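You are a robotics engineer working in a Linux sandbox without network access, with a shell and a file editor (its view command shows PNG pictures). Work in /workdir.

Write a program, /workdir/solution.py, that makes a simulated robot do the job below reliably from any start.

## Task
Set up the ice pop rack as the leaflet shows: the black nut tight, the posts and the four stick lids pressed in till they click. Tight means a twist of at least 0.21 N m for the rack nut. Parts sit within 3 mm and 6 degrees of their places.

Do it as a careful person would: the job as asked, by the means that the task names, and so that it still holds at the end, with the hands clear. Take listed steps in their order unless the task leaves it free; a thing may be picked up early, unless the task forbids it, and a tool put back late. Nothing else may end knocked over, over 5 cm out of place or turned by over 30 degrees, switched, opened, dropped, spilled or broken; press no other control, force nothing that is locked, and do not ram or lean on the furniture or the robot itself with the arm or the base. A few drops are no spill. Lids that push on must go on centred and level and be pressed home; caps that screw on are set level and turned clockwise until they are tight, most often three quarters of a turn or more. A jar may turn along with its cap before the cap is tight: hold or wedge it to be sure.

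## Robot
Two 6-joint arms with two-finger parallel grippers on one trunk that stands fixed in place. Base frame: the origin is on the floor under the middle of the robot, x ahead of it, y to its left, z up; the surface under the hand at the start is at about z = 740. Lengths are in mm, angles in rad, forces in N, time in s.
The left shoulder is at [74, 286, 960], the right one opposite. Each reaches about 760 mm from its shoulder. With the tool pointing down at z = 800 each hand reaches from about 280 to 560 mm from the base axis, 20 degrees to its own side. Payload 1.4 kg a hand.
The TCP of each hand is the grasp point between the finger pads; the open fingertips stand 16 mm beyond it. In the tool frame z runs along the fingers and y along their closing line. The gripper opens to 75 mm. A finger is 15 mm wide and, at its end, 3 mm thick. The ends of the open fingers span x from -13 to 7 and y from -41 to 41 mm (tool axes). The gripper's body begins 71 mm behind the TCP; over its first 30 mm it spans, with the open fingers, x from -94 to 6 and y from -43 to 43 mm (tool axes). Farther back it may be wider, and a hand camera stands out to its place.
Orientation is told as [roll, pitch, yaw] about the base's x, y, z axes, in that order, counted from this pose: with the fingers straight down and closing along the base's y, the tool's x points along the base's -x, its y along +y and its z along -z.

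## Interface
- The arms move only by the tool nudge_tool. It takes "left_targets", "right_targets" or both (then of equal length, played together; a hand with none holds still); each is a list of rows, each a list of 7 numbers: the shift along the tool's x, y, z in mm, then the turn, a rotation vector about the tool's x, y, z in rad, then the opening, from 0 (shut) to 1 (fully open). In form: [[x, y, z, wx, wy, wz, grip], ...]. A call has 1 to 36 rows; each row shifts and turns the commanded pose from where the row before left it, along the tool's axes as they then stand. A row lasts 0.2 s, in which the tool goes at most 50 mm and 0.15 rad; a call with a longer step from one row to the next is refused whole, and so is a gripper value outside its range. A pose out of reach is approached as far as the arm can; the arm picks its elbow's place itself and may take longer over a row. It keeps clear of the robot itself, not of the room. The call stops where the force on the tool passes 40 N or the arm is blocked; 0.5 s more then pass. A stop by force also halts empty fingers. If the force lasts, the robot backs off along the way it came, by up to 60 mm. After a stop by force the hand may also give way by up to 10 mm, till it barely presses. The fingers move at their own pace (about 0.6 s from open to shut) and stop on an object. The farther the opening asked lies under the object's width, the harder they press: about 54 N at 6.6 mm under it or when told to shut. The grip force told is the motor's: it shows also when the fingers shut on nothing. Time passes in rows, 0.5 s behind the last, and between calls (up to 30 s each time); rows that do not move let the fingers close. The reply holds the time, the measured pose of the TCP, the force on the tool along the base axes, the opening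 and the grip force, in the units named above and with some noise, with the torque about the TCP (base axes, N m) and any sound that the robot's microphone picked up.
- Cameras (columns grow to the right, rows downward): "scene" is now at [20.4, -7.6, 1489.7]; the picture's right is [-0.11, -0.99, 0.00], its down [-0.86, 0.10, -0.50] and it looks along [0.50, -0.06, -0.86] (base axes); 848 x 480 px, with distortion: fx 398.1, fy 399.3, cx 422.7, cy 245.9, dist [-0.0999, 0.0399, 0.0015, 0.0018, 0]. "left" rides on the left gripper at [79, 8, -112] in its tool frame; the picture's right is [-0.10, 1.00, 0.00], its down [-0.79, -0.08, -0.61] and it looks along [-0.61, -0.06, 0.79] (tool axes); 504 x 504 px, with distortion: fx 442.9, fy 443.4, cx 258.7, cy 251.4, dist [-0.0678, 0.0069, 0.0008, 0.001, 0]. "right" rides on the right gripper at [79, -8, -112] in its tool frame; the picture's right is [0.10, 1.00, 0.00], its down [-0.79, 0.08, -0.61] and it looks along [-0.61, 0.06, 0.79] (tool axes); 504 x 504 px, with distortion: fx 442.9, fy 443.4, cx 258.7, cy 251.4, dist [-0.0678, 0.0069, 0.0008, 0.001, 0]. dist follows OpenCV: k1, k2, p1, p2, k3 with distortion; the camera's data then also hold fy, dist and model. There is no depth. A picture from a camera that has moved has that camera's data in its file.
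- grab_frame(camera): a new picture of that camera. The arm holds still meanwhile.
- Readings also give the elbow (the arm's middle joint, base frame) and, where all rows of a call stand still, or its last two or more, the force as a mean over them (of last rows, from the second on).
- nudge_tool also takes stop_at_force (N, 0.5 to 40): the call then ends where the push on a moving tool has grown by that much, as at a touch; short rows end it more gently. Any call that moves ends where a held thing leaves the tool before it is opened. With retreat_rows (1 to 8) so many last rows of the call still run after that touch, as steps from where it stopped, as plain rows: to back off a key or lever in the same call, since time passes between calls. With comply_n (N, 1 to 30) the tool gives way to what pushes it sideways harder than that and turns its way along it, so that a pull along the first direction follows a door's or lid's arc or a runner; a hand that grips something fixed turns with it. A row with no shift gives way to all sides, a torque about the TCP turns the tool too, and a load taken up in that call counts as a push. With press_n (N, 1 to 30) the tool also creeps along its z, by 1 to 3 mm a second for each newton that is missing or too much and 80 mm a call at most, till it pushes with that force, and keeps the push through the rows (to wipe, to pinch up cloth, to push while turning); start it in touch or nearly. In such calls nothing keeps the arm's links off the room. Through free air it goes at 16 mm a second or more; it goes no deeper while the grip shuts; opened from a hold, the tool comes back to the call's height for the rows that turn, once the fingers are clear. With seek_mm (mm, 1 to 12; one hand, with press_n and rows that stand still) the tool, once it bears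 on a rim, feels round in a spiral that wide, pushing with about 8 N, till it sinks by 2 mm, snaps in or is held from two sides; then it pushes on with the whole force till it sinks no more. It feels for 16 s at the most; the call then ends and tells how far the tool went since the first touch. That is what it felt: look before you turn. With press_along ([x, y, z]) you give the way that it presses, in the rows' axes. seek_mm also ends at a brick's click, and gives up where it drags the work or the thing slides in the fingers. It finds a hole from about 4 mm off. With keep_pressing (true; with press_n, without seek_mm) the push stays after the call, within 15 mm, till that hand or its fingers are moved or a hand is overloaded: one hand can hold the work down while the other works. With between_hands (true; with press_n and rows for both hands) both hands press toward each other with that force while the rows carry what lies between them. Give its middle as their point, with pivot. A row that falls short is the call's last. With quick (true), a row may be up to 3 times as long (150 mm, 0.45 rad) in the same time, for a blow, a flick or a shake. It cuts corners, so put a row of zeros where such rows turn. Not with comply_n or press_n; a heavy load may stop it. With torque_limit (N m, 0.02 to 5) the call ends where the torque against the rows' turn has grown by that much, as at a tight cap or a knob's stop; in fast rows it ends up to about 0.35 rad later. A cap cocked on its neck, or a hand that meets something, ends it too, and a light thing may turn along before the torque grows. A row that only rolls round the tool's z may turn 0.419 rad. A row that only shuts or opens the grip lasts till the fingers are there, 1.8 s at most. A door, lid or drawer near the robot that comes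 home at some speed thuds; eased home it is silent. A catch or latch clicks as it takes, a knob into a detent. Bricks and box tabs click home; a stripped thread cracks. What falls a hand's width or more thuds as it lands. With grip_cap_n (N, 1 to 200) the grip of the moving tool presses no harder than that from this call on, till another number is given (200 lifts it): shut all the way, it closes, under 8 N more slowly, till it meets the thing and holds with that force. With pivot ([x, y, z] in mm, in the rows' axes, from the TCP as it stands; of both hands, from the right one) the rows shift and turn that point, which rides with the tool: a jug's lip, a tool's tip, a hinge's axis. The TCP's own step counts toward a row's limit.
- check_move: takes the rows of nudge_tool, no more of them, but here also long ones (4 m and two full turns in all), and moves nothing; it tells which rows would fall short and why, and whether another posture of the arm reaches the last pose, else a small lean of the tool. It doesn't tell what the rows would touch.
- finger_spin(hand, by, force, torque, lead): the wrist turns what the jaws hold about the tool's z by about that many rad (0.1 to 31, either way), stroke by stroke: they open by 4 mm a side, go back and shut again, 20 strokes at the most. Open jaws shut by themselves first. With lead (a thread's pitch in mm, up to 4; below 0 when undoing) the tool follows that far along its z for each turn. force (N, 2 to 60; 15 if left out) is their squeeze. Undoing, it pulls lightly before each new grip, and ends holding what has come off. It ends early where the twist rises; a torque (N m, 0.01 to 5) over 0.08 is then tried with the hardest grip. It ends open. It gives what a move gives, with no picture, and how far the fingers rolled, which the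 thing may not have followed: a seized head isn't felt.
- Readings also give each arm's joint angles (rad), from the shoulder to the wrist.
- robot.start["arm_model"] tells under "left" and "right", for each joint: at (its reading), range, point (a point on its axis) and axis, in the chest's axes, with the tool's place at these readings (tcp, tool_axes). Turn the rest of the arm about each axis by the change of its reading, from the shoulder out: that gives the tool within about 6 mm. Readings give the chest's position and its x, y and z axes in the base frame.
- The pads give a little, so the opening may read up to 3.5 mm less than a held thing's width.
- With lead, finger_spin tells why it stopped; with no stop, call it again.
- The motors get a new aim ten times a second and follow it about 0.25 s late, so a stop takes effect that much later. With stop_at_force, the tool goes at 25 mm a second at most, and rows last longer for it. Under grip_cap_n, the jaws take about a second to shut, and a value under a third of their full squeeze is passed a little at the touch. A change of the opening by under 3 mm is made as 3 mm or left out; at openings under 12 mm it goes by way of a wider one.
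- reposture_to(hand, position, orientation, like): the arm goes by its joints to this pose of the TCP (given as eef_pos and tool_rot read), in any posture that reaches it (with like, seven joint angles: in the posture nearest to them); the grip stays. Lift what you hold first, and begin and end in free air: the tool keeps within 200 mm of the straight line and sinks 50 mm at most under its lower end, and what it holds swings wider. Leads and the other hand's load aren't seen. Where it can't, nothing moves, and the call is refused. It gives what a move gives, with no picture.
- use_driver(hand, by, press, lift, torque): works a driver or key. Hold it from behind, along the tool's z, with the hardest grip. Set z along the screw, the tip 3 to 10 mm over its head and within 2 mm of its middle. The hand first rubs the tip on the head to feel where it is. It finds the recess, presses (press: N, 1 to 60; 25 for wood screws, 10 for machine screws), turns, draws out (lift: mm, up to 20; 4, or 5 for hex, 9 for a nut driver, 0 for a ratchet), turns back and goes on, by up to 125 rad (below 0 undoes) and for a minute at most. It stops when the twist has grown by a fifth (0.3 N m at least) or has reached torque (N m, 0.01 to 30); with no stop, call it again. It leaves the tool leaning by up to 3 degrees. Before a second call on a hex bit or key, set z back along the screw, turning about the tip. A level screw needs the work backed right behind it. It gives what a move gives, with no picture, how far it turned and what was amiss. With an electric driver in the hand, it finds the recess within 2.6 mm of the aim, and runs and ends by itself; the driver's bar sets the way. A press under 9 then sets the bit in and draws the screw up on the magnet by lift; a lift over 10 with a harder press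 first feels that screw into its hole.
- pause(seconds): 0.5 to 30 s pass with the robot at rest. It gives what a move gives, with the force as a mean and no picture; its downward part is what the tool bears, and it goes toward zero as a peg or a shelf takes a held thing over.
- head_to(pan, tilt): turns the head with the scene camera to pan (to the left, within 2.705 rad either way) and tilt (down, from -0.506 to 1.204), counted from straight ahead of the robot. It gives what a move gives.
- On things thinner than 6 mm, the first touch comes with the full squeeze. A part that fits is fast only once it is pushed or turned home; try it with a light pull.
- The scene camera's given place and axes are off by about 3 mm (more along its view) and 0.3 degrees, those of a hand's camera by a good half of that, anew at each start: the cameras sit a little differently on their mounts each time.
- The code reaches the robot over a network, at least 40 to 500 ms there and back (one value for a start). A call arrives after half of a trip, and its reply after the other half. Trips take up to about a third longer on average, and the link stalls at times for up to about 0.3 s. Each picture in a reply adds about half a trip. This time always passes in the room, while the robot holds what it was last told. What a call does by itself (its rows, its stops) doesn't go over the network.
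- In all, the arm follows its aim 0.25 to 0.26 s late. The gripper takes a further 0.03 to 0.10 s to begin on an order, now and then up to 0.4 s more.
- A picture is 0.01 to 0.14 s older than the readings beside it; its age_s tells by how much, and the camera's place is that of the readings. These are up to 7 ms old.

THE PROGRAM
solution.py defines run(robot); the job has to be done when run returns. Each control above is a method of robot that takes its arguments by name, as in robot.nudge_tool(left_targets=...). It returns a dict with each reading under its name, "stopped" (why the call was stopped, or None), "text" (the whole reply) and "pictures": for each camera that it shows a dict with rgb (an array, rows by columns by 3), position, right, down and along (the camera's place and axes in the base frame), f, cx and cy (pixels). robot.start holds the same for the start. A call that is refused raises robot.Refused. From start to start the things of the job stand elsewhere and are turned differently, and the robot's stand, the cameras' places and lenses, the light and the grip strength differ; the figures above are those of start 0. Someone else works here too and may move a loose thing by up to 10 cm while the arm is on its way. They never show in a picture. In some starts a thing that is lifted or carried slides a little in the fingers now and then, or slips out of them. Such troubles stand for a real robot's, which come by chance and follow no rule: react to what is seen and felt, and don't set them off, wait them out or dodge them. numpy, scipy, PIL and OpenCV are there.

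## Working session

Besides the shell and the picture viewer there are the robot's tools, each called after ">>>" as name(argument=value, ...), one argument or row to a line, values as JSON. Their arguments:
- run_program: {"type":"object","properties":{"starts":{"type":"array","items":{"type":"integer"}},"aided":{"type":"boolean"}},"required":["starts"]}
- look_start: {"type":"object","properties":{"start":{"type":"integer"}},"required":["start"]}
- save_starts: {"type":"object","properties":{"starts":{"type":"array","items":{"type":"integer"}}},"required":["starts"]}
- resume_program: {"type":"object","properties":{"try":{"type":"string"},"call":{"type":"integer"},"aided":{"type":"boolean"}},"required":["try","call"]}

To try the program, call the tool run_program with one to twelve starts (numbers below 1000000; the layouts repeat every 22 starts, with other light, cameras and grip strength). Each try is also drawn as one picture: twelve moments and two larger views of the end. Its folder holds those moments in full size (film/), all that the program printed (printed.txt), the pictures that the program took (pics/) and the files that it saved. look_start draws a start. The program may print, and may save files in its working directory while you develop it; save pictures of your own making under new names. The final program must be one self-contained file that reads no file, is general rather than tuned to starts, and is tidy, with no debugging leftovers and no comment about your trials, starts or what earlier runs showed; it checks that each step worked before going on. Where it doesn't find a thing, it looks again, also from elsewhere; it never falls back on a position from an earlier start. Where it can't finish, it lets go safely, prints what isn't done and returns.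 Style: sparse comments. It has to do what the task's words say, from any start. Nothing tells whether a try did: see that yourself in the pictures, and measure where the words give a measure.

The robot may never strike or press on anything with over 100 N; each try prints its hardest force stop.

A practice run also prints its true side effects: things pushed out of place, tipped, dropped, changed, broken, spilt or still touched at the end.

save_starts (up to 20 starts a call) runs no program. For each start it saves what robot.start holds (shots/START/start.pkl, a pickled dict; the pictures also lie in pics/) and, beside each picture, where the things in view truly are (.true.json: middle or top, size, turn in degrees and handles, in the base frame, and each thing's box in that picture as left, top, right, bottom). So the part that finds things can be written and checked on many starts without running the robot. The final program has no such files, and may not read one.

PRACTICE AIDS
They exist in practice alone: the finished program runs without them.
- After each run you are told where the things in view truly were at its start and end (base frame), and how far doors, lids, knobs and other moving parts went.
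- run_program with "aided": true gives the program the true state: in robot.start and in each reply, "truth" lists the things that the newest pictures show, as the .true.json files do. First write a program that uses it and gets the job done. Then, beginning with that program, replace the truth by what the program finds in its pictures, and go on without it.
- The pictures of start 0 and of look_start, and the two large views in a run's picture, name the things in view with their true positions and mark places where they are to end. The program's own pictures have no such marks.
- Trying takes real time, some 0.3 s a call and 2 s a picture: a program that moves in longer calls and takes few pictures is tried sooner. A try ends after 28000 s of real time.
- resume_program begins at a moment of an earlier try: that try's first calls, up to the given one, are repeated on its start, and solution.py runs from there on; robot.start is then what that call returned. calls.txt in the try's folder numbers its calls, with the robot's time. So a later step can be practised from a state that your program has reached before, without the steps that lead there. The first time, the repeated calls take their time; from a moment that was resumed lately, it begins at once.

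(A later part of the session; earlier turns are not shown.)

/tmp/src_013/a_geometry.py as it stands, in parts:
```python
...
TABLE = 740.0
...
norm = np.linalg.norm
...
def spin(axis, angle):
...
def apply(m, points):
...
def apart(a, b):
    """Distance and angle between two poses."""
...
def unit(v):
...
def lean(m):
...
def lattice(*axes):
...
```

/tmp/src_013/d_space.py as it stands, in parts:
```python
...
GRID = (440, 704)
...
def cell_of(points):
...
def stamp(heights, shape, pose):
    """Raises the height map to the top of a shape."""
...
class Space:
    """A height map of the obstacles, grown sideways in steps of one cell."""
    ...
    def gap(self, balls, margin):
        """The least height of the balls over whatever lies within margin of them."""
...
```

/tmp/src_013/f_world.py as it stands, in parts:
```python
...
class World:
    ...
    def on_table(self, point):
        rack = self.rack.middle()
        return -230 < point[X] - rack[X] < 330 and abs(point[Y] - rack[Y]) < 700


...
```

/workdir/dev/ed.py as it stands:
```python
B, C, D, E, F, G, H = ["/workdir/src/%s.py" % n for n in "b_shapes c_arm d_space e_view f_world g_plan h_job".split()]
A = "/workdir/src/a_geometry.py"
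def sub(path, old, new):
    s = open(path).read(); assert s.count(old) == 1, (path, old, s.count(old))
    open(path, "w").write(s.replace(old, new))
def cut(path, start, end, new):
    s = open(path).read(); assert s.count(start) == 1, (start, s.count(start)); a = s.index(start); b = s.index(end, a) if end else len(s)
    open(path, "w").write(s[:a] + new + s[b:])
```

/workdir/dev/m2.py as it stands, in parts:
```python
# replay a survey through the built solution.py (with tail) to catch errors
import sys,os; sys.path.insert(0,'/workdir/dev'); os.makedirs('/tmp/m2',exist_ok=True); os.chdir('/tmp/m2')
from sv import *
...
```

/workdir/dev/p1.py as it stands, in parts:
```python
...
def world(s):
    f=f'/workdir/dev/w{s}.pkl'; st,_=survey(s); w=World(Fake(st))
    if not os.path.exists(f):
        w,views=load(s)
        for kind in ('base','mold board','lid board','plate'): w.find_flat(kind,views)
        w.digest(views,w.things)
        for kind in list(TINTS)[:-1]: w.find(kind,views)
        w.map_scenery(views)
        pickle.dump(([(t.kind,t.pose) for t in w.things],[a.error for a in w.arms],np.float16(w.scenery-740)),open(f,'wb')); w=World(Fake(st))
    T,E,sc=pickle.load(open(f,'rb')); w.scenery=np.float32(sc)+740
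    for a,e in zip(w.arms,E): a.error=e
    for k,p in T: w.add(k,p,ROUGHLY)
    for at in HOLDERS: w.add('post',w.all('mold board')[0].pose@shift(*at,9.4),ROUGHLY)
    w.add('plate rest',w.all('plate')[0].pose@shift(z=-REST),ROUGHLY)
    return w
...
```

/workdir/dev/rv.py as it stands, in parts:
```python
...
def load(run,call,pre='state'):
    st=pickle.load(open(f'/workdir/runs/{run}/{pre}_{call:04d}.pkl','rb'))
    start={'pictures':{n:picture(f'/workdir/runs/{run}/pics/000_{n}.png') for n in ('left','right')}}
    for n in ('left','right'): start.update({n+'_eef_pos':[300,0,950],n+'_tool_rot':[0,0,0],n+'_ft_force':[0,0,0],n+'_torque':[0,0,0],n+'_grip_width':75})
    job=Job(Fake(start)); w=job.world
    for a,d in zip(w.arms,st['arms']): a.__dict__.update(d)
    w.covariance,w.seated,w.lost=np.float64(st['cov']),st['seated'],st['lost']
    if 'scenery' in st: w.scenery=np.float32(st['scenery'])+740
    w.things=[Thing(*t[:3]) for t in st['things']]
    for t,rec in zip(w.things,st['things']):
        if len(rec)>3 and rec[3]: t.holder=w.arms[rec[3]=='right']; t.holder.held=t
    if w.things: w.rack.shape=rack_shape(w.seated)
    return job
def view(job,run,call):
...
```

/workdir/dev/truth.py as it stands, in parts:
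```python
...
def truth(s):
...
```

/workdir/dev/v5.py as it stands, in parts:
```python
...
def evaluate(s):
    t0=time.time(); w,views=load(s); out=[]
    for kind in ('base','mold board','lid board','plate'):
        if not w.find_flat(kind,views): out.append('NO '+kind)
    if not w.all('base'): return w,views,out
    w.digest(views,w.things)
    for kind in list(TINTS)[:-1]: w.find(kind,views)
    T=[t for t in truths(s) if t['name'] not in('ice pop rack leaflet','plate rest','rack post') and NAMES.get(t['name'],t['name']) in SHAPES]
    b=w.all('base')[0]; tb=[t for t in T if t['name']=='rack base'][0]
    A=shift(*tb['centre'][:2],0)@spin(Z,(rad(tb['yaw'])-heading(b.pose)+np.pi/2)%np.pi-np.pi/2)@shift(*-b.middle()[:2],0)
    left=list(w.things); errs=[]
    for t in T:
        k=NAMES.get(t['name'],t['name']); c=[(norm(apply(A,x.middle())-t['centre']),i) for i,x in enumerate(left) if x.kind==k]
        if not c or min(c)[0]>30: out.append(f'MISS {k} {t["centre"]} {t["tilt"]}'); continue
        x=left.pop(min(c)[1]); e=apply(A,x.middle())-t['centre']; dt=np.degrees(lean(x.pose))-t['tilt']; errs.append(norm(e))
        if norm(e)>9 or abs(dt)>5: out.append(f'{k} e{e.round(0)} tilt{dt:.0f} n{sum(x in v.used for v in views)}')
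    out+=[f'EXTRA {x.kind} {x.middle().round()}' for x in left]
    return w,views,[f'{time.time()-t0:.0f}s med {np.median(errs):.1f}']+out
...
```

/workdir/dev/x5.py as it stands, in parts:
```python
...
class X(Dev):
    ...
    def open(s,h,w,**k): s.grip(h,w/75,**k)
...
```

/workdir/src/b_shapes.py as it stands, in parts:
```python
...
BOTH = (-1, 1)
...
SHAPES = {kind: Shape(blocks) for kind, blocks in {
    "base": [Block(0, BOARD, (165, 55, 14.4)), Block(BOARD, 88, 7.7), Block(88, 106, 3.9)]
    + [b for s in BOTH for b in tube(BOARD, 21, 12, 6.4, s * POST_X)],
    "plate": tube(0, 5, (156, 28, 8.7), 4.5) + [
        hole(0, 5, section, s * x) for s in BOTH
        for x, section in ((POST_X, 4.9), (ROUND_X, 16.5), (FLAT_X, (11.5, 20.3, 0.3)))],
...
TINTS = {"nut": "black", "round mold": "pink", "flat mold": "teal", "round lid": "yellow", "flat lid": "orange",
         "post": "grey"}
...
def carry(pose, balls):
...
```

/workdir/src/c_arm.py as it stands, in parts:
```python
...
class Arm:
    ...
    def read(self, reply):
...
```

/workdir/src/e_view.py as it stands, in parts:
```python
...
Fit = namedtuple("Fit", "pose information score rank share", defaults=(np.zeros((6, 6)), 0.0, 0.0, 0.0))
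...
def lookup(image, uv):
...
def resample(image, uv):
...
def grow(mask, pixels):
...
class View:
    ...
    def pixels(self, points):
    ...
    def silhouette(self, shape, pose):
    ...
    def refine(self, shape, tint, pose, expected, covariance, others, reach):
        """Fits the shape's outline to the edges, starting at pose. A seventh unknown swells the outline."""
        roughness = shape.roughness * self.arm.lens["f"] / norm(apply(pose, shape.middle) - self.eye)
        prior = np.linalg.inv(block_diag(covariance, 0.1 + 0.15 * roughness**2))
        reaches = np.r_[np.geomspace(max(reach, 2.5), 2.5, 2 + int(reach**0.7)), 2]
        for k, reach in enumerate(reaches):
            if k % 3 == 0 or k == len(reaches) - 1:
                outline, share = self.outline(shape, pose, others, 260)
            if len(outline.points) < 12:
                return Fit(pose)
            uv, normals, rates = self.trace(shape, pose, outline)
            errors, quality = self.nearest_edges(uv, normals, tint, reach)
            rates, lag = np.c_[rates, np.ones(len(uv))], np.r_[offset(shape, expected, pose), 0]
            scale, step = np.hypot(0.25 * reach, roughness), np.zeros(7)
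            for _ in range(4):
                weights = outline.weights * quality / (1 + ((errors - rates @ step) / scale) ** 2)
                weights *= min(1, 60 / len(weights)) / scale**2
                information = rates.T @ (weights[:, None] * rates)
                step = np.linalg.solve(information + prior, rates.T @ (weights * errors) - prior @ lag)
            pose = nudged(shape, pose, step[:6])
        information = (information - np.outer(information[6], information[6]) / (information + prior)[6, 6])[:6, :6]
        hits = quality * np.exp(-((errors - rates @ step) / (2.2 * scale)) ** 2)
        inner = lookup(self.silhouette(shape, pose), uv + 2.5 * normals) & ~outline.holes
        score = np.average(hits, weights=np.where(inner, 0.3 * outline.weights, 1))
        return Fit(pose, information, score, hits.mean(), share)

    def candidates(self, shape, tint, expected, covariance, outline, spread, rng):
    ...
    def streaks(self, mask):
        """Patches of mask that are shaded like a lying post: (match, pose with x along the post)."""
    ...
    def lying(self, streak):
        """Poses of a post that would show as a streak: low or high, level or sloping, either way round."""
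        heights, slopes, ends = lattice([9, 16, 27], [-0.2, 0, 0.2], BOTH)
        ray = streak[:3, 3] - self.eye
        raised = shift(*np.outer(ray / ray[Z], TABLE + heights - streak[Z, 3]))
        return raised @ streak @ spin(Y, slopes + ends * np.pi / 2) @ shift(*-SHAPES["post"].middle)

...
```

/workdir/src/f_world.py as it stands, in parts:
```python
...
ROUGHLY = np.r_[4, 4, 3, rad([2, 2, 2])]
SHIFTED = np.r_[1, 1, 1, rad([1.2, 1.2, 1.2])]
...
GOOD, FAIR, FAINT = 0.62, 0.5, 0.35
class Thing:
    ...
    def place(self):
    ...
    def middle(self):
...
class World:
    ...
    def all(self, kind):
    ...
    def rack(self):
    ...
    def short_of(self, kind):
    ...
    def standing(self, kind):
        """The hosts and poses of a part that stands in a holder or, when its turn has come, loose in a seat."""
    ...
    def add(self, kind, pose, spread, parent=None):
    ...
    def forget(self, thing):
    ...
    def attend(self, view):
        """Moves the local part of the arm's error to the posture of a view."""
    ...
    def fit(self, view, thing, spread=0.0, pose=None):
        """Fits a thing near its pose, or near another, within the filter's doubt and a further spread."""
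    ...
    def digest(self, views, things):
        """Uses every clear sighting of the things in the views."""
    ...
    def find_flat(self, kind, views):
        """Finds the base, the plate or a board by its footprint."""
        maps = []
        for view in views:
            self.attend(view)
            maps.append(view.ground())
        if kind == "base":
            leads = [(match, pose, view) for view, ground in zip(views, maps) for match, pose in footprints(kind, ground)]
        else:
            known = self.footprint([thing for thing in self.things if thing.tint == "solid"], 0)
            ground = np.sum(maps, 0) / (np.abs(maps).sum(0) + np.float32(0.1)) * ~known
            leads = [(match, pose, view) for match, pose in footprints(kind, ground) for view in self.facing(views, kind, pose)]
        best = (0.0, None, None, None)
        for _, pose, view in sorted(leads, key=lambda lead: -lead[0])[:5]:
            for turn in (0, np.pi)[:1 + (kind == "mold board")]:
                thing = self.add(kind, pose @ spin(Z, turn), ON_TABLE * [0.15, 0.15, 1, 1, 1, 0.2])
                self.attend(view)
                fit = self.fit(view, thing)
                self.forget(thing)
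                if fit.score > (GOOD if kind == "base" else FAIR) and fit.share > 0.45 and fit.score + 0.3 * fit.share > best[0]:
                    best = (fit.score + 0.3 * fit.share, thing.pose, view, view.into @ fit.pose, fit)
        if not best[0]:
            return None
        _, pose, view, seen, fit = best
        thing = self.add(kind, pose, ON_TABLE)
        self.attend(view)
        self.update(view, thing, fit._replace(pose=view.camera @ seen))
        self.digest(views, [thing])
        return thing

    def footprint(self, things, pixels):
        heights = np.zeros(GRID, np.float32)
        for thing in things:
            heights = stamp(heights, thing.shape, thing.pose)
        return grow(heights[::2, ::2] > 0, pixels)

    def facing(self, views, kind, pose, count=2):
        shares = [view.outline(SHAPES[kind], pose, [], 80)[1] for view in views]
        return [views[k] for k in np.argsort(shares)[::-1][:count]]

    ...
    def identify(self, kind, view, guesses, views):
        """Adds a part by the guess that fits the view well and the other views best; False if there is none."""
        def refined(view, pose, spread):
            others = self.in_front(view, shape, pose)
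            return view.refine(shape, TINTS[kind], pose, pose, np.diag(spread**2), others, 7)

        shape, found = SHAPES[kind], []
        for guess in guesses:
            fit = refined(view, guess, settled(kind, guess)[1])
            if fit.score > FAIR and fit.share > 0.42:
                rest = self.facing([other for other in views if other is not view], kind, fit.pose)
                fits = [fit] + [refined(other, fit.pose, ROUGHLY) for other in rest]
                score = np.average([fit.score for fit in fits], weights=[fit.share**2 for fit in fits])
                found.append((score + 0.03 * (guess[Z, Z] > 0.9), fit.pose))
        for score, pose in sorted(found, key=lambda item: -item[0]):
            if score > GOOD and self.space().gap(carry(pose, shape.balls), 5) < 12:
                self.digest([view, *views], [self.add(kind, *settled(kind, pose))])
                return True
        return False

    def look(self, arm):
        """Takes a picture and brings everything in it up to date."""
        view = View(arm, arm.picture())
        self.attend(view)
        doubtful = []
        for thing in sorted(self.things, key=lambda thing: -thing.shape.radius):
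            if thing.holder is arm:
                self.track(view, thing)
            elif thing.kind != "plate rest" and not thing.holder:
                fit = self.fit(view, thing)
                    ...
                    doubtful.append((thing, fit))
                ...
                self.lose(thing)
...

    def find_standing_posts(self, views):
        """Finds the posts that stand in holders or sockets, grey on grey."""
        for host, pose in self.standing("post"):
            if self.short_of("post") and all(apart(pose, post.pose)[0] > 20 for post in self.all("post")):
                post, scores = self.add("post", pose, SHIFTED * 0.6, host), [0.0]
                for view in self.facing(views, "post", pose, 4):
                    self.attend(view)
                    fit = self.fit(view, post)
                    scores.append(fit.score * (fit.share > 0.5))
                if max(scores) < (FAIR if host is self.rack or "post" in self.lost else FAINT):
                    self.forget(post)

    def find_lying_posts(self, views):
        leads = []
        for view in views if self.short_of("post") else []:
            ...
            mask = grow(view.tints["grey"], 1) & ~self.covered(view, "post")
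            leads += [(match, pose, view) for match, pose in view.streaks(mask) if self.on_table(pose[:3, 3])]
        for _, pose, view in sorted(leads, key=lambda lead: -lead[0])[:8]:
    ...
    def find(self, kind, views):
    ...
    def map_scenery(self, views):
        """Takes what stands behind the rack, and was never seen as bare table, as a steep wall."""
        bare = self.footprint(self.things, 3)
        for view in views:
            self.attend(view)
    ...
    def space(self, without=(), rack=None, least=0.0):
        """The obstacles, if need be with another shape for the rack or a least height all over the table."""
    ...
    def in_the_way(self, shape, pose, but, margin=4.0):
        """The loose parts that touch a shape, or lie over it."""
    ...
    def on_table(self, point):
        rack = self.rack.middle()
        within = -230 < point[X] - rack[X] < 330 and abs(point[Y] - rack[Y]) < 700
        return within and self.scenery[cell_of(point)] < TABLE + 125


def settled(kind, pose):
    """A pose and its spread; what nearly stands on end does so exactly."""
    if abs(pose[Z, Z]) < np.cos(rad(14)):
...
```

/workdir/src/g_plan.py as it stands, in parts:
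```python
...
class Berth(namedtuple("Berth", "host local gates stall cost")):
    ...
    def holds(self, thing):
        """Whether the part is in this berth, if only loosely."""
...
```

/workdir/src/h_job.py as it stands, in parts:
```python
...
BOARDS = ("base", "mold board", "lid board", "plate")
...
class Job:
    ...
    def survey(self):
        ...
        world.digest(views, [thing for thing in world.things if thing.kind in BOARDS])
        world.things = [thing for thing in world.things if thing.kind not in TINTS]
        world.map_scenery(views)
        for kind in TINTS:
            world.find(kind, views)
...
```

View /tmp/m.png

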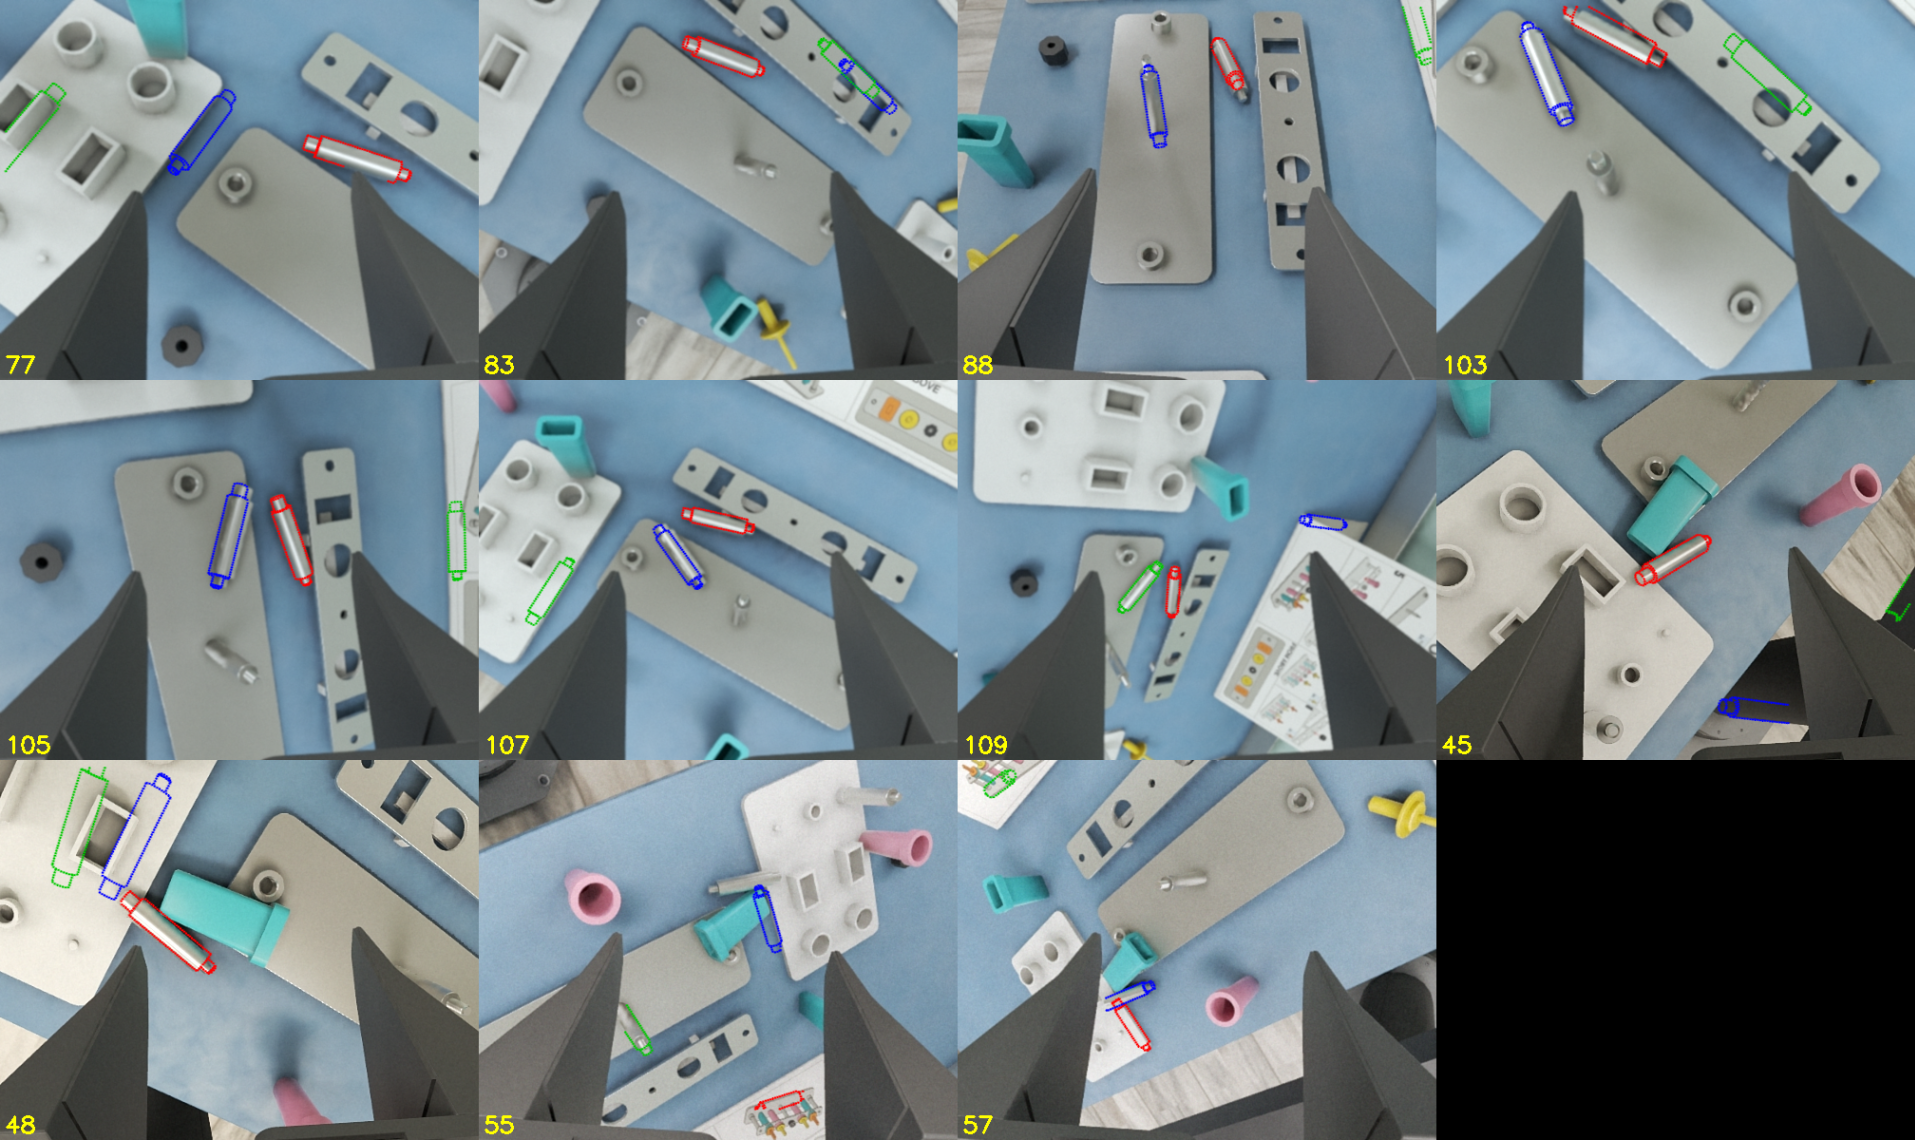

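```bash
cd /workdir/dev && cat > /tmp/e2.py <<'EOF'
import sys; sys.path.insert(0,'/workdir/dev')
from ed import *
sub(E,'''        return Fit(pose, information, score, hits.mean(), share)
''','''        if shape is SHAPES["post"]:
            score = max(score, (score + self.grain(pose)) / 2)
        return Fit(pose, information, score, hits.mean(), share)

    def grain(self, pose):
        """How strongly the picture is streaked along a post, as bare steel is."""
        across = unit(np.cross(pose[:3, Z], pose[:3, 3] - self.eye))
        uv = self.pixels(apply(pose, np.outer(np.linspace(14, 75, 16), [0, 0, 1]))[:, None]
                         + np.outer(np.linspace(-8, 8, 12), across))
        du, dv = unit(uv[-1, 6] - uv[0, 6])
        edges = resample(self.edges, uv)[lookup(self.clear, uv)]
        strength = norm(edges, axis=1)
        return (edges @ [dv * dv - du * du, -2 * du * dv] * strength / (strength**2 + 0.5)).sum() / (len(edges) + 10)
''')
sub(F,'''for match, pose in view.streaks(mask) if self.on_table(pose[:3, 3])]''','''for match, pose in view.streaks(mask) if match > 0.52 and self.on_table(pose[:3, 3])]''')
EOF
python /tmp/e2.py; python s3.py | sed 's/np.float64//g' | cut -c1-110; cat v2.py | head -30
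cat > s4.py <<'EOF'
import rv, v2
from v2 import *
def report(tag,w,views,truth):
    for k,(host,pose) in enumerate(w.standing('post')):
        post=w.add('post',pose,SHIFTED*.6,host); out=[]
        for v in w.facing(views,'post',pose,4):
            w.attend(v); f=w.fit(v,post); L=norm(np.diff(v.pixels(apply(pose,np.array([[0,0,0.],[0,0,88]]))),axis=0))
            if f.share>.5: out.append('%.2f g%.2f L%d'%(f.score,v.grain(f.pose),L))
        w.forget(post); print(tag,'TRUE ' if truth[k] else 'false',out,flush=True)
for s in range(0,20):
    w,views=load(s)
    for kind in BOARDS: w.find(kind,views)
    w.digest(views,w.things)
    report(s,w,views,[1,1,0,0])
EOF
python s4.py > /tmp/s4.txt; grep TRUE /tmp/s4.txt; grep false /tmp/s4.txt
```

```text
016_start4 77 0.63 [545.  127.5] score 0.71 rank 0.60 share 0.85 [544.49 126.81 752.26] [ 0.26 -0.96  0.05] 0.
016_start4 77 0.39 [490.  247.5] score 0.46 rank 0.24 share 1.00 [491.97 243.69 748.91] [-0.98 -0.08  0.16] 0.
016_start4 77 0.39 [407.5 365. ] score 0.42 rank 0.43 share 0.61 [406.34 352.57 767.1 ] [-1.   -0.03  0.02] 0.
016_start4 83 0.77 [545. 130.] score 0.68 rank 0.49 share 1.00 [542.51 129.46 763.92] [ 0.32 -0.94 -0.15] 0.68
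016_start4 83 0.39 [625. -30.] score 0.64 rank 0.50 share 0.44 [620.39 -27.77 755.81] [ 0.02  1.   -0.02] 0.98
016_start4 83 0.36 [625.   12.5] score 0.73 rank 0.67 share 0.42 [623.9    2.97 749.28] [ 0.11  0.97 -0.2 ] 0.
016_start4 88 0.75 [542.5 132.5] score 0.69 rank 0.43 share 1.00 [541.96 139.63 748.61] [-0.22  0.95 -0.22] 0.
016_start4 88 0.50 [462.5  75. ] score 0.65 rank 0.52 share 0.43 [463.01  75.67 753.54] [-0.14  0.95  0.28] 0.
016_start4 88 0.36 [767.5 190. ] score 0.44 rank 0.35 share 0.64 [761.17 174.29 767.2 ] [-0.11  0.98  0.18] 0.
016_start4 103 0.72 [557.5 135. ] score 0.62 rank 0.40 share 0.94 [552.01 125.9  766.9 ] [ 0.3  -0.94 -0.17] 0
016_start4 103 0.69 [502.5 152.5] score 0.69 rank 0.54 share 1.00 [500.36 147.67 756.67] [ 0.44  0.9  -0.05] 0
016_start4 103 0.33 [625.   17.5] score 0.62 rank 0.51 share 0.52 [620.32  15.19 755.74] [-0.01 -1.   -0.  ] 0
016_start4 105 0.80 [560.  132.5] score 0.73 rank 0.50 share 1.00 [553.   131.75 764.23] [ 0.32 -0.93 -0.18] 0
016_start4 105 0.71 [495.  152.5] score 0.58 rank 0.38 share 1.00 [493.76 148.2  763.89] [-0.46 -0.88  0.11] 0
016_start4 105 0.48 [760.  102.5] score 0.40 rank 0.27 share 1.00 [763.82 105.54 756.74] [-0.14  0.98  0.15] 0
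016_start4 107 0.82 [557.5 135. ] score 0.69 rank 0.53 share 0.87 [561.59 130.74 749.25] [ 0.33 -0.94 -0.12] 0
016_start4 107 0.68 [495.  152.5] score 0.60 rank 0.35 share 0.59 [494.44 151.61 747.57] [-0.5  -0.86 -0.09] 0
016_start4 107 0.47 [387.5 252.5] score 0.31 rank 0.27 share 0.91 [388.4  259.31 749.4 ] [1.   0.01 0.01] 0.29
016_start4 109 0.74 [555. 140.] score 0.65 rank 0.43 share 0.85 [563.73 127.56 748.92] [ 0.25 -0.97  0.02] 0.6
016_start4 109 0.68 [797.5 270. ] score 0.49 rank 0.31 share 1.00 [807.14 264.8  749.56] [ 1.   -0.01  0.01] 0
016_start4 109 0.67 [502.5 137.5] score 0.61 rank 0.45 share 1.00 [499.98 143.63 754.98] [-0.4  -0.91 -0.06] 0
016_start6 45 0.68 [347.5 182.5] score 0.68 rank 0.47 share 1.00 [348.34 190.69 763.43] [-0.2  -0.97 -0.17] 0.
016_start6 45 0.46 [190. 235.] score 0.43 rank 0.34 share 0.80 [190.33 228.87 756.34] [-0.8  -0.59 -0.13] 0.43
016_start6 45 0.43 [132.5  -5. ] score 0.62 rank 0.46 share 0.43 [128.65  -8.7  757.07] [ 0.13 -0.97  0.18] 0.
016_start6 48 0.68 [347.5 182.5] score 0.67 rank 0.48 share 0.78 [347.88 183.9  743.27] [-0.16 -0.98  0.12] 0.
016_start6 48 0.37 [397.5 242.5] score 0.22 rank 0.19 share 1.00 [397.06 239.49 769.13] [ 1.    0.05 -0.  ] 0.
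016_start6 48 0.32 [382.5 277.5] score 0.19 rank 0.05 share 0.53 [383.69 278.54 749.11] [ 0.97  0.14 -0.2 ] 0.
016_start6 55 0.50 [690. 145.] score 0.54 rank 0.44 share 0.70 [682.21 143.19 767.54] [-0.39 -0.92  0.04] 0.54
016_start6 55 0.44 [400. 210.] score 0.40 rank 0.39 share 0.74 [404.7  206.06 748.89] [-1.   -0.02 -0.04] 0.4 
016_start6 55 0.43 [447.5   5. ] score 0.71 rank 0.71 share 0.43 [430.27  -0.84 766.09] [-0.99 -0.08 -0.14] 0.
016_start6 57 0.59 [305. 205.] score 0.45 rank 0.28 share 1.00 [306.46 203.   755.1 ] [ 0.97 -0.04 -0.25] 0.43
016_start6 57 0.55 [347.5 190. ] score 0.63 rank 0.39 share 0.85 [348.6  194.49 748.41] [-0.15 -0.99  0.07] 0.
016_start6 57 0.49 [697.5 185. ] score 0.53 rank 0.43 share 1.00 [700.35 186.04 756.31] [ 0.39  0.88 -0.28] 0.
from h import *
def load(s):
    st,log=survey(s); w=World(Fake(st)); views=[]
    for l in log:
        a=w.arms[l['hand']=='right']; a.q=l['q']; a.width=l['width']; views.append(View(a,l['pic'])); views[-1].rgb=l['pic']['rgb']
    return w,views
def show(w,views,path='a.png',size=420):
    ims=[]
    for v in views:
        w.attend(v); im=v.rgb.copy()
        for t in w.things: draw(v,im,t.shape,t.pose,w.in_front(v,t.shape,t.pose,t),(255,0,0) if t in v.used else (0,0,0))
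        ims.append(im[:380])
    sheet(ims,4,path); cv2.imwrite(path,cv2.resize(cv2.imread(path),None,fx=size/504,fy=size/504,interpolation=cv2.INTER_AREA))
if __name__=='__main__':
    for k in TINTS: print(k,[round(np.degrees(lean(r))) for r in rests(k)])
    s=int(sys.argv[1]); w,views=load(s)
    for kind in ('base','mold board','lid board','plate'):
        t=time.time(); th=w.find_flat(kind,views); print(kind,th and (th.middle(),np.degrees(heading(th.pose)).round(1),sum(th in v.used for v in views)),round(time.time()-t,1))
    w.digest(views,w.things)
    for kind in list(TINTS)[1:]:
        t=time.time(); w.find_parts(kind,views); print(kind,[(th.middle(),np.degrees(lean(th.pose)).round(1),sum(th in v.used for v in views)) for th in w.all(kind)],round(time.time()-t,1))
    for t in truths(s): print(t['name'],t['centre'],t['yaw'],t['tilt'])
    show(w,views)
0 TRUE  ['0.50 g0.22 L54', '0.42 g0.19 L46', '0.65 g0.16 L38']
0 TRUE  ['0.50 g0.45 L45', '0.58 g0.28 L55', '0.67 g0.38 L47']
1 TRUE  ['0.47 g0.29 L45', '0.46 g0.28 L56', '0.62 g0.18 L51', '0.58 g0.11 L39']
1 TRUE  ['0.52 g0.45 L44', '0.62 g-0.01 L33']
2 TRUE  ['0.46 g0.43 L46', '0.63 g0.32 L52']
2 TRUE  ['0.53 g0.38 L45', '0.57 g0.38 L58']
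3 TRUE  ['0.58 g0.32 L45', '0.67 g-0.23 L22']
3 TRUE  ['0.48 g0.40 L44', '0.57 g-0.21 L23', '0.68 g0.40 L62']
4 TRUE  ['0.45 g0.36 L45', '0.48 g0.25 L61']
4 TRUE  ['0.58 g0.45 L44', '0.44 g0.44 L47', '0.49 g0.32 L36', '0.65 g0.40 L64']
5 TRUE  ['0.43 g0.41 L48', '0.44 g0.08 L54', '0.53 g-0.01 L31']
5 TRUE  ['0.51 g0.51 L47', '0.54 g0.24 L36', '0.57 g0.21 L56', '0.57 g0.50 L53']
6 TRUE  ['0.45 g0.26 L44', '0.55 g0.18 L57']
6 TRUE  ['0.51 g0.32 L43', '0.58 g0.27 L59']
7 TRUE  ['0.63 g0.16 L58']
7 TRUE  ['0.64 g0.31 L60', '0.54 g0.41 L63']
8 TRUE  ['0.61 g0.18 L53']
8 TRUE  ['0.64 g0.31 L57']
9 TRUE  ['0.51 g0.25 L46', '0.61 g0.04 L47']
9 TRUE  ['0.58 g0.29 L46', '0.64 g0.15 L51', '0.64 g0.29 L48']
10 TRUE  ['0.48 g0.07 L38', '0.61 g0.35 L43', '0.45 g0.28 L64']
10 TRUE  ['0.62 g0.24 L49']
11 TRUE  ['0.55 g0.29 L45', '0.56 g0.20 L55', '0.60 g0.18 L55']
11 TRUE  ['0.65 g0.31 L45', '0.59 g0.31 L59', '0.66 g-0.19 L15', '0.70 g0.27 L59']
12 TRUE  ['0.51 g0.29 L46', '0.59 g0.22 L52', '0.80 g0.19 L9']
12 TRUE  ['0.61 g0.28 L54', '0.53 g0.55 L46', '0.60 g0.20 L42']
13 TRUE  ['0.51 g0.13 L48', '0.44 g0.27 L47']
13 TRUE  ['0.55 g0.19 L51', '0.50 g0.34 L46', '0.60 g0.19 L39']
14 TRUE  ['0.34 g0.20 L57', '0.73 g0.01 L37', '0.64 g-0.04 L40']
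14 TRUE  ['0.63 g0.26 L48']
15 TRUE  ['0.37 g0.36 L44', '0.44 g0.34 L48']
15 TRUE  ['0.90 g0.25 L4', '0.41 g0.30 L43', '0.62 g0.41 L49']
16 TRUE  ['0.45 g0.27 L63', '0.65 g-0.06 L36', '0.46 g0.33 L44', '0.56 g0.24 L40']
16 TRUE  ['0.55 g0.07 L42', '0.58 g0.28 L47', '0.62 g0.41 L59', '0.61 g0.49 L66']
17 TRUE  ['0.52 g0.28 L64', '0.50 g0.33 L44', '0.61 g0.41 L40']
17 TRUE  ['0.56 g0.37 L43', '0.56 g0.18 L27', '0.44 g0.26 L41']
18 TRUE  ['0.57 g0.28 L46', '0.47 g0.15 L52', '0.59 g0.06 L38']
18 TRUE  ['0.55 g0.51 L46', '0.55 g0.35 L47']
19 TRUE  ['0.50 g0.29 L45', '0.61 g0.19 L50']
19 TRUE  ['0.51 g0.38 L44', '0.60 g-0.06 L34']
0 false ['0.08 g-0.35 L71', '0.10 g-0.22 L48', '0.21 g-0.21 L35', '0.24 g-0.14 L25']
0 false ['0.13 g-0.28 L60', '0.11 g-0.15 L47', '0.15 g-0.18 L46', '0.25 g-0.13 L68']
1 false ['0.07 g-0.20 L48', '0.23 g-0.19 L30', '0.17 g-0.28 L32', '0.14 g-0.01 L59']
1 false ['0.21 g-0.16 L70', '0.11 g-0.23 L51', '0.14 g-0.12 L51']
2 false ['0.07 g-0.38 L48', '0.10 g-0.36 L57', '0.18 g-0.23 L35', '0.21 g-0.21 L31']
2 false ['0.09 g-0.41 L50', '0.22 g-0.15 L71']
3 false ['0.09 g-0.20 L47', '0.42 g0.32 L19', '0.51 g0.18 L14', '0.09 g-0.14 L56']
3 false ['0.12 g-0.15 L64', '0.09 g-0.20 L47']
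4 false ['0.23 g-0.36 L48', '0.16 g-0.17 L44']
4 false ['0.10 g-0.24 L48']
5 false ['0.10 g-0.28 L52', '0.32 g-0.21 L43']
5 false ['0.19 g-0.16 L59', '0.09 g-0.25 L51']
6 false ['0.10 g-0.37 L47', '0.11 g-0.18 L56', '0.29 g-0.15 L34', '0.23 g-0.26 L30']
6 false ['0.09 g-0.23 L50', '0.14 g-0.10 L70']
7 false ['0.09 g-0.21 L47', '0.09 g-0.34 L56', '0.26 g-0.19 L26', '0.22 g-0.20 L34']
7 false ['0.24 g-0.16 L69']
8 false ['0.10 g0.09 L50', '0.18 g-0.29 L38', '0.26 g-0.19 L38', '0.19 g0.05 L69']
8 false ['0.08 g-0.24 L80', '0.19 g-0.18 L46', '0.10 g-0.18 L52', '0.05 g-0.06 L50']
9 false ['0.14 g-0.33 L74', '0.10 g-0.28 L45', '0.10 g-0.10 L39']
9 false ['0.11 g-0.22 L48', '0.22 g-0.20 L26']
10 false ['0.12 g-0.19 L54', '0.08 g-0.16 L48', '0.14 g-0.09 L35']
10 false ['0.09 g-0.10 L75', '0.02 g-0.18 L47', '0.32 g0.02 L49']
11 false ['0.14 g-0.25 L47', '0.45 g0.39 L18', '0.51 g0.20 L17', '0.36 g0.12 L54']
11 false ['0.11 g-0.18 L61']
12 false ['0.10 g-0.33 L71', '0.19 g-0.21 L39', '0.22 g-0.12 L36', '0.06 g-0.18 L49']
12 false ['0.09 g-0.17 L50', '0.12 g-0.21 L46']
13 false ['0.11 g-0.48 L74', '0.10 g-0.27 L46']
13 false ['0.16 g0.08 L50', '0.23 g-0.20 L27', '0.24 g-0.14 L44']
14 false ['0.17 g-0.30 L47']
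14 false ['0.11 g-0.16 L49', '0.19 g-0.15 L52']
15 false ['0.11 g-0.27 L48', '0.19 g-0.28 L39', '0.48 g-0.20 L17', '0.30 g-0.11 L40']
15 false ['0.10 g-0.20 L51', '0.21 g0.03 L33', '0.12 g-0.20 L76']
16 false ['0.10 g-0.21 L59', '0.14 g-0.19 L40', '0.59 g0.20 L11', '0.41 g0.27 L35']
16 false ['0.12 g-0.28 L47', '0.11 g-0.11 L74']
17 false ['0.11 g-0.25 L55', '0.15 g-0.27 L47', '0.23 g-0.24 L36']
17 false ['0.11 g-0.07 L74', '0.11 g-0.13 L41']
18 false ['0.08 g-0.21 L48', '0.20 g-0.15 L37', '0.16 g-0.32 L30', '0.10 g-0.34 L73']
18 false ['0.22 g-0.16 L61', '0.23 g-0.18 L69', '0.15 g-0.15 L48', '0.08 g0.11 L49']
19 false ['0.14 g-0.31 L58', '0.14 g-0.16 L48', '0.19 g-0.23 L31', '0.21 g-0.28 L31']
19 false ['0.20 g-0.12 L70', '0.11 g-0.24 L52']
```

```bash
cd /workdir/dev && cat > /tmp/e3.py <<'EOF'
import sys; sys.path.insert(0,'/workdir/dev')
from ed import *
cut(F,'    def find_standing_posts(self','    def find_lying_posts(self','''    def find_standing_posts(self, views):
        """Finds the posts that stand in holders or sockets; from straight above they look like the rims."""
        for host, pose in self.standing("post"):
            if self.short_of("post") and all(apart(pose, post.pose)[0] > 20 for post in self.all("post")):
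                post, scores, lengths = self.add("post", pose, SHIFTED * 0.6, host), [0.0], [15.0]
                for view in self.facing(views, "post", pose, 4):
                    self.attend(view)
                    fit = self.fit(view, post)
                    scores.append(fit.score)
                    lengths.append(norm(np.ptp(view.pixels(apply(pose, post.shape.middles)), axis=0)) * (fit.share > 0.5))
                if np.average(scores, weights=np.square(lengths)) < FAINT:
                    self.forget(post)

''')
EOF
python /tmp/e3.py; python s2.py | sed 's/np.float64//g'
```

```text
016_start4 (77, 80) 2.4s
    [539.28 126.37 761.87] [ 0.37 -0.91 -0.18] [(0.71), 0] flipped [0.70 0.50|0.53 0.28][0.47 0.34|0.40 0.34]
016_start4 (83, 85, 88, 90) 6.0s
    [545.86 127.43 749.52] [ 0.29 -0.96 -0.01] [(0.67), (0.6), (0.6), 0] flipped [0.66 0.61|0.48 0.37][0.59 0.63|0.37 0.39][0.60 0.63|0.46 0.41]
016_start4 (103, 105) 3.6s
    [560.64 130.97 748.11] [ 0.23 -0.97 -0.02] [(0.67), (0.72)] flipped [0.64 0.59|0.49 0.42][0.70 0.66|0.52 0.44]
    [500.81 146.18 753.61] [-0.44 -0.9  -0.  ] [(0.73), (0.66)] flipped [0.71 0.65|0.64 0.56][0.66 0.60|0.56 0.45]
016_start4 (107, 109, 111, 114) 5.5s
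    [562.28 133.49 748.86] [ 0.12 -0.94  0.32] [(0.66), (0.52), (0.7), (0.59)] flipped [0.67 0.63|0.45 0.40][0.53 0.62|0.26 0.37][0.69 0.63|0.55 0.40][0.59 0.53|0.38 0.41]
    [501.13 143.82 752.93] [-0.44 -0.9  -0.01] [(0.73), (0.6), (0.64), 0] flipped [0.69 0.68|0.63 0.53][0.61 0.56|0.47 0.38][0.61 0.56|0.47 0.37]
016_start6 (45, 48) 2.2s
    [348.61 184.19 749.  ] [-0.2  -0.97 -0.11] [(0.69), (0.68)] flipped [0.66 0.56|0.47 0.29][0.65 0.68|0.46 0.52]
016_start6 (50, 52, 55, 57) 3.9s
    [301.52 342.64 793.5 ] [0. 0. 1.] [0, 0, 0, 0] flipped 
016_start6 (60, 62, 64, 66, 68, 70, 72, 75, 77, 79) 7.1s
    [301.36 342.64 793.49] [ 0. -0.  1.] [0, 0, 0, 0, 0, 0, 0, 0, 0, 0] flipped 
    [347.69 186.52 753.26] [-0.2  -0.97 -0.11] [0, 0, (0.73), 0, 0, 0, 0, (0.58), 0, 0] flipped [0.72 0.64|0.56 0.40][0.58 0.53|0.54 0.51]
```

```bash
cd /workdir/dev && cat > /tmp/e4.py <<'EOF'
import sys; sys.path.insert(0,'/workdir/dev')
from ed import *
cut(F,'        shape, found = SHAPES[kind], []','    def look(self','''        shape, space, best = SHAPES[kind], self.space(), (0.0, None)
        for guess in guesses:
            fit = refined(view, guess, settled(kind, guess)[1])
            if fit.score > FAIR and fit.share > 0.42:
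                rest = self.facing([other for other in views if other is not view], kind, fit.pose)
                fits = [fit] + [refined(other, fit.pose, ROUGHLY) for other in rest]
                score, rank = np.average([(f.score, f.rank) for f in fits], 0, [f.share**2 for f in fits])
                balls = carry(fit.pose, shape.balls)
                afloat = max(space.gap(balls, 2), TABLE - balls[:, Z].min(), 2) - 2
                bonus = 0.03 * (guess[Z, Z] > 0.9) - 0.012 * afloat
                if score + bonus > GOOD and rank + bonus > best[0]:
                    best = (rank + bonus, fit.pose)
        if best[0]:
            self.digest([view, *views], [self.add(kind, *settled(kind, best[1]))])
        return best[0] > 0

''')
EOF
python /tmp/e4.py; python s2.py | sed 's/np.float64//g' | cut -c1-120; cat par.sh
python - <<'EOF'
import re
s=open('/workdir/dev/v5.py').read()
s=s.replace("    for kind in list(TINTS)[:-1]: w.find(kind,views)\n","    w.map_scenery(views)\n    for kind in TINTS: w.find(kind,views)\n    if len(w.all('post'))!=2 or max(lean(t.pose) for t in w.all('post'))>.1: out.append('POSTS')\n    ps=w.all('post'); w.things=[t for t in w.things if t not in ps]; w.things+=ps[:1]; w.find_lying_posts(views); out+=['LYING %s'%t.middle() for t in w.all('post') if lean(t.pose)>.2]; w.things=[t for t in w.things if t.kind!='post']\n")
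open('/workdir/dev/v5.py','w').write(s)
EOF
```

```text
016_start4 (77, 80) 2.1s
    [545.44 127.32 749.53] [ 0.25 -0.97  0.08] [(0.7), 0] flipped [0.69 0.62|0.57 0.44][0.38 0.34|0.36 0.38]
016_start4 (83, 85, 88, 90) 6.1s
    [546.08 127.4  748.81] [ 0.29 -0.96 -0.01] [(0.65), (0.59), (0.61), 0] flipped [0.65 0.60|0.45 0.37][0.59 0.60|0.38 
016_start4 (103, 105) 3.5s
    [560.64 130.97 748.11] [ 0.23 -0.97 -0.02] [(0.67), (0.72)] flipped [0.64 0.59|0.49 0.42][0.70 0.66|0.52 0.44]
    [500.81 146.18 753.61] [-0.44 -0.9  -0.  ] [(0.73), (0.66)] flipped [0.71 0.65|0.64 0.56][0.66 0.60|0.56 0.45]
016_start4 (107, 109, 111, 114) 6.8s
    [558.86 130.41 757.84] [ 0.22 -0.96  0.18] [(0.64), (0.51), (0.64), (0.65)] flipped [0.64 0.62|0.41 0.40][0.52 0.61|
    [503.18 148.11 758.29] [ 0.55  0.74 -0.37] [(0.55), (0.51), (0.61), 0] flipped [0.55 0.65|0.31 0.54][0.50 0.41|0.27 
016_start6 (45, 48) 2.3s
    [348.75 184.99 751.7 ] [-0.19 -0.97 -0.13] [(0.67), (0.69)] flipped [0.68 0.58|0.48 0.34][0.65 0.59|0.46 0.42]
016_start6 (50, 52, 55, 57) 4.5s
    [301.52 342.64 793.5 ] [0. 0. 1.] [0, 0, 0, 0] flipped 
016_start6 (60, 62, 64, 66, 68, 70, 72, 75, 77, 79) 7.7s
    [301.36 342.64 793.49] [ 0. -0.  1.] [0, 0, 0, 0, 0, 0, 0, 0, 0, 0] flipped 
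    [347.69 186.52 753.26] [-0.2  -0.97 -0.11] [0, 0, (0.73), 0, 0, 0, 0, (0.58), 0, 0] flipped [0.72 0.64|0.56 0.40][0.
export OMP_NUM_THREADS=1 OPENBLAS_NUM_THREADS=1
python $1 0 1 2 3 4 5 6 7 8 9 > o0.txt 2>&1 & python $1 10 11 12 13 14 15 16 17 18 19 > o1.txt 2>&1; wait; cat o0.txt o1.txt
```

```bash
cd /workdir/dev && time sh par.sh v5.py
```

```text
0 32s med 1.1
1 30s med 1.9
2 28s med 1.5; LYING [ 383.01 -735.77  753.48]
3 29s med 1.9; LYING [ 380.55 -734.46  753.63]
4 28s med 4.2
5 32s med 1.9; LYING [ 764.72 -282.68  751.97]
6 32s med 1.6
7 28s med 1.6
8 29s med 3.6; LYING [ 413.25 -744.51  747.76]
9 31s med 2.2
10 30s med 2.0
11 30s med 2.1; LYING [152.86 -21.07 752.93]
12 32s med 1.6; LYING [ 661.99 -310.61  752.96]
13 31s med 1.1; EXTRA nut [ 154. -717.  755.]
14 30s med 1.9
15 31s med 2.5
16 27s med 2.5
17 32s med 1.5; flat lid e[-2. 10. 24.] tilt5 n1
18 30s med 1.7
19 28s med 1.9
real	5m2.227s
user	9m37.549s
sys	0m5.718s
```

```bash
cd /workdir/dev && cat > /tmp/e5.py <<'EOF'
import sys; sys.path.insert(0,'/workdir/dev')
from ed import *
sub(E,'''low or high, level or sloping, either way round."""
        heights, slopes, ends = lattice([9, 16, 27], [-0.2, 0, 0.2], BOTH)
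''','''low or high, and either way round."""
        heights, ends = lattice([9, 13, 17, 28], BOTH)
''')
sub(E,'spin(Y, slopes + ends * np.pi / 2)','spin(Y, ends * np.pi / 2)')
sub(F,'''            if fit.score > FAIR and fit.share > 0.42:
''','''            if fit.score > FAIR and fit.share > 0.42 and self.framed(view, shape, fit.pose):
''')
sub(F,'''    def look(self, arm):
''','''    def framed(self, view, shape, pose):
        """Whether a shape shows amid the table and known things, unlike a pattern on the scenery."""
        own = view.silhouette(shape, pose)
        around, known = grow(own, 14) & ~grow(own, 4) & view.clear, ~view.tints["grey"]
        for thing in self.things:
            known |= view.silhouette(thing.shape, thing.place())
        return (around & ~grow(known, 2)).sum() < 0.2 * around.sum()

    def look(self, arm):
''')
sub(F,'''        within = -230 < point[X] - rack[X] < 330 and abs(point[Y] - rack[Y]) < 700
        return within and self.scenery[cell_of(point)] < TABLE + 125
''','''        return -230 < point[X] - rack[X] < 330 and abs(point[Y] - rack[Y]) < 700
''')
sub(H,'''        world.things = [thing for thing in world.things if thing.kind not in TINTS]
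        world.map_scenery(views)
''','''        world.things = [thing for thing in world.things if thing.kind not in TINTS]
''')
EOF
python /tmp/e5.py; sed -i 's/^    w.map_scenery(views)$//' v5.py; grep -n "def space" -A8 ../src/f_world.py
```

```text
430:    def space(self, without=(), rack=None, least=0.0):
431-        """The obstacles, if need be with another shape for the rack or a least height all over the table."""
432-        heights = np.maximum(self.scenery, np.float32(least))
433-        for thing in self.things:
434-            if not thing.holder and thing not in without:
435-                heights = stamp(heights, rack if rack and thing.kind == "base" else thing.shape, thing.pose)
436-        return Space(heights)
437-
438-    def in_the_way(self, shape, pose, but, margin=4.0):
```

```bash
cd /workdir/dev && cat > /tmp/e6.py <<'EOF'
import sys; sys.path.insert(0,'/workdir/dev')
from ed import *
cut(F,'    def footprint(self, things, pixels):','    def facing(self','')
sub(F,'''            known = self.footprint([thing for thing in self.things if thing.tint == "solid"], 0)
''','''            known = relief([thing for thing in self.things if thing.tint == "solid"])[::2, ::2] > TABLE
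''')
sub(F,'''        bare = self.footprint(self.things, 3)
''','''        bare = grow(relief(self.things)[::2, ::2] > TABLE, 3)
''')
cut(F,'        heights = np.maximum(self.scenery, np.float32(least))','    def in_the_way(','''        heights = np.maximum(self.scenery.clip(least), relief([thing for thing in self.things if thing not in without]))
        return Space(stamp(heights, rack, self.rack.pose) if rack else heights)

''')
sub(F,'''        shape, space, best = SHAPES[kind], self.space(), (0.0, None)
''','''        shape, space, best = SHAPES[kind], Space(relief(self.things)), (0.0, None)
''')
sub(F,'''def settled(kind, pose):
''','''def relief(things):
    """The height map of the table with those of the things that no hand holds."""
    heights = np.full(GRID, TABLE, np.float32)
    for thing in things:
        if not thing.holder:
            heights = stamp(heights, thing.shape, thing.pose)
    return heights


def settled(kind, pose):
''')
EOF
python /tmp/e6.py; grep -n "space(" ../src/g_plan.py; python s2.py | sed 's/np.float64//g' | cut -c1-120; sh par.sh v5.py
```

```text
130:        self.space, self.grasps = world.space([thing], FINISHED if finished else None), grasps(thing.kind)
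142:            self.space = self.world.space([self.thing], FINISHED)
016_start4 (77, 80) 1.8s
    [545.06 127.22 750.35] [ 0.29 -0.96 -0.01] [(0.69), 0] flipped [0.69 0.61|0.56 0.45][0.38 0.26|0.39 0.33]
016_start4 (83, 85, 88, 90) 4.8s
    [545.84 127.33 749.5 ] [ 0.29 -0.96 -0.01] [(0.66), (0.59), (0.6), 0] flipped [0.65 0.60|0.47 0.38][0.58 0.60|0.36 0
016_start4 (103, 105) 2.5s
    [560.53 130.98 748.41] [ 0.23 -0.97 -0.01] [(0.64), (0.71)] flipped [0.64 0.61|0.50 0.46][0.71 0.66|0.53 0.43]
    [500.48 145.82 754.16] [-0.44 -0.9  -0.01] [(0.72), (0.66)] flipped [0.71 0.66|0.64 0.56][0.66 0.59|0.57 0.43]
016_start4 (107, 109, 111, 114) 6.4s
    [500.24 143.99 752.97] [-0.44 -0.9  -0.  ] [(0.72), (0.61), (0.62), 0] flipped [0.69 0.68|0.63 0.54][0.60 0.57|0.46 
    [559.97 131.78 752.97] [-0.26  0.96 -0.  ] [(0.63), (0.59), (0.65), (0.65)] flipped [0.62 0.65|0.41 0.44][0.58 0.61|
016_start6 (45, 48) 2.3s
    [349.   184.97 751.53] [-0.19 -0.97 -0.13] [(0.67), (0.67)] flipped [0.68 0.58|0.49 0.33][0.65 0.58|0.46 0.42]
016_start6 (50, 52, 55, 57) 3.9s
    [301.52 342.64 793.5 ] [0. 0. 1.] [0, 0, 0, 0] flipped 
016_start6 (60, 62, 64, 66, 68, 70, 72, 75, 77, 79) 6.7s
    [301.38 342.64 793.49] [ 0. -0.  1.] [0, 0, 0, 0, 0, 0, 0, 0, 0, 0] flipped 
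    [347.89 186.64 752.19] [-0.19 -0.97 -0.13] [0, 0, (0.73), 0, 0, 0, 0, (0.6), 0, 0] flipped [0.73 0.65|0.56 0.40][0.5
0 31s med 1.3
1 32s med 1.9
2 30s med 1.5
3 30s med 1.9
4 30s med 4.2
5 30s med 2.0
6 29s med 1.6
7 27s med 1.4
8 32s med 3.7
9 31s med 2.2
10 29s med 2.0
11 29s med 2.1
12 28s med 1.5
13 37s med 1.0; MISS flat mold [194.0, 182.0, 752.0] 85
14 28s med 1.9
15 28s med 2.5
16 27s med 2.5
17 28s med 1.5
18 27s med 1.7
19 30s med 1.9
```

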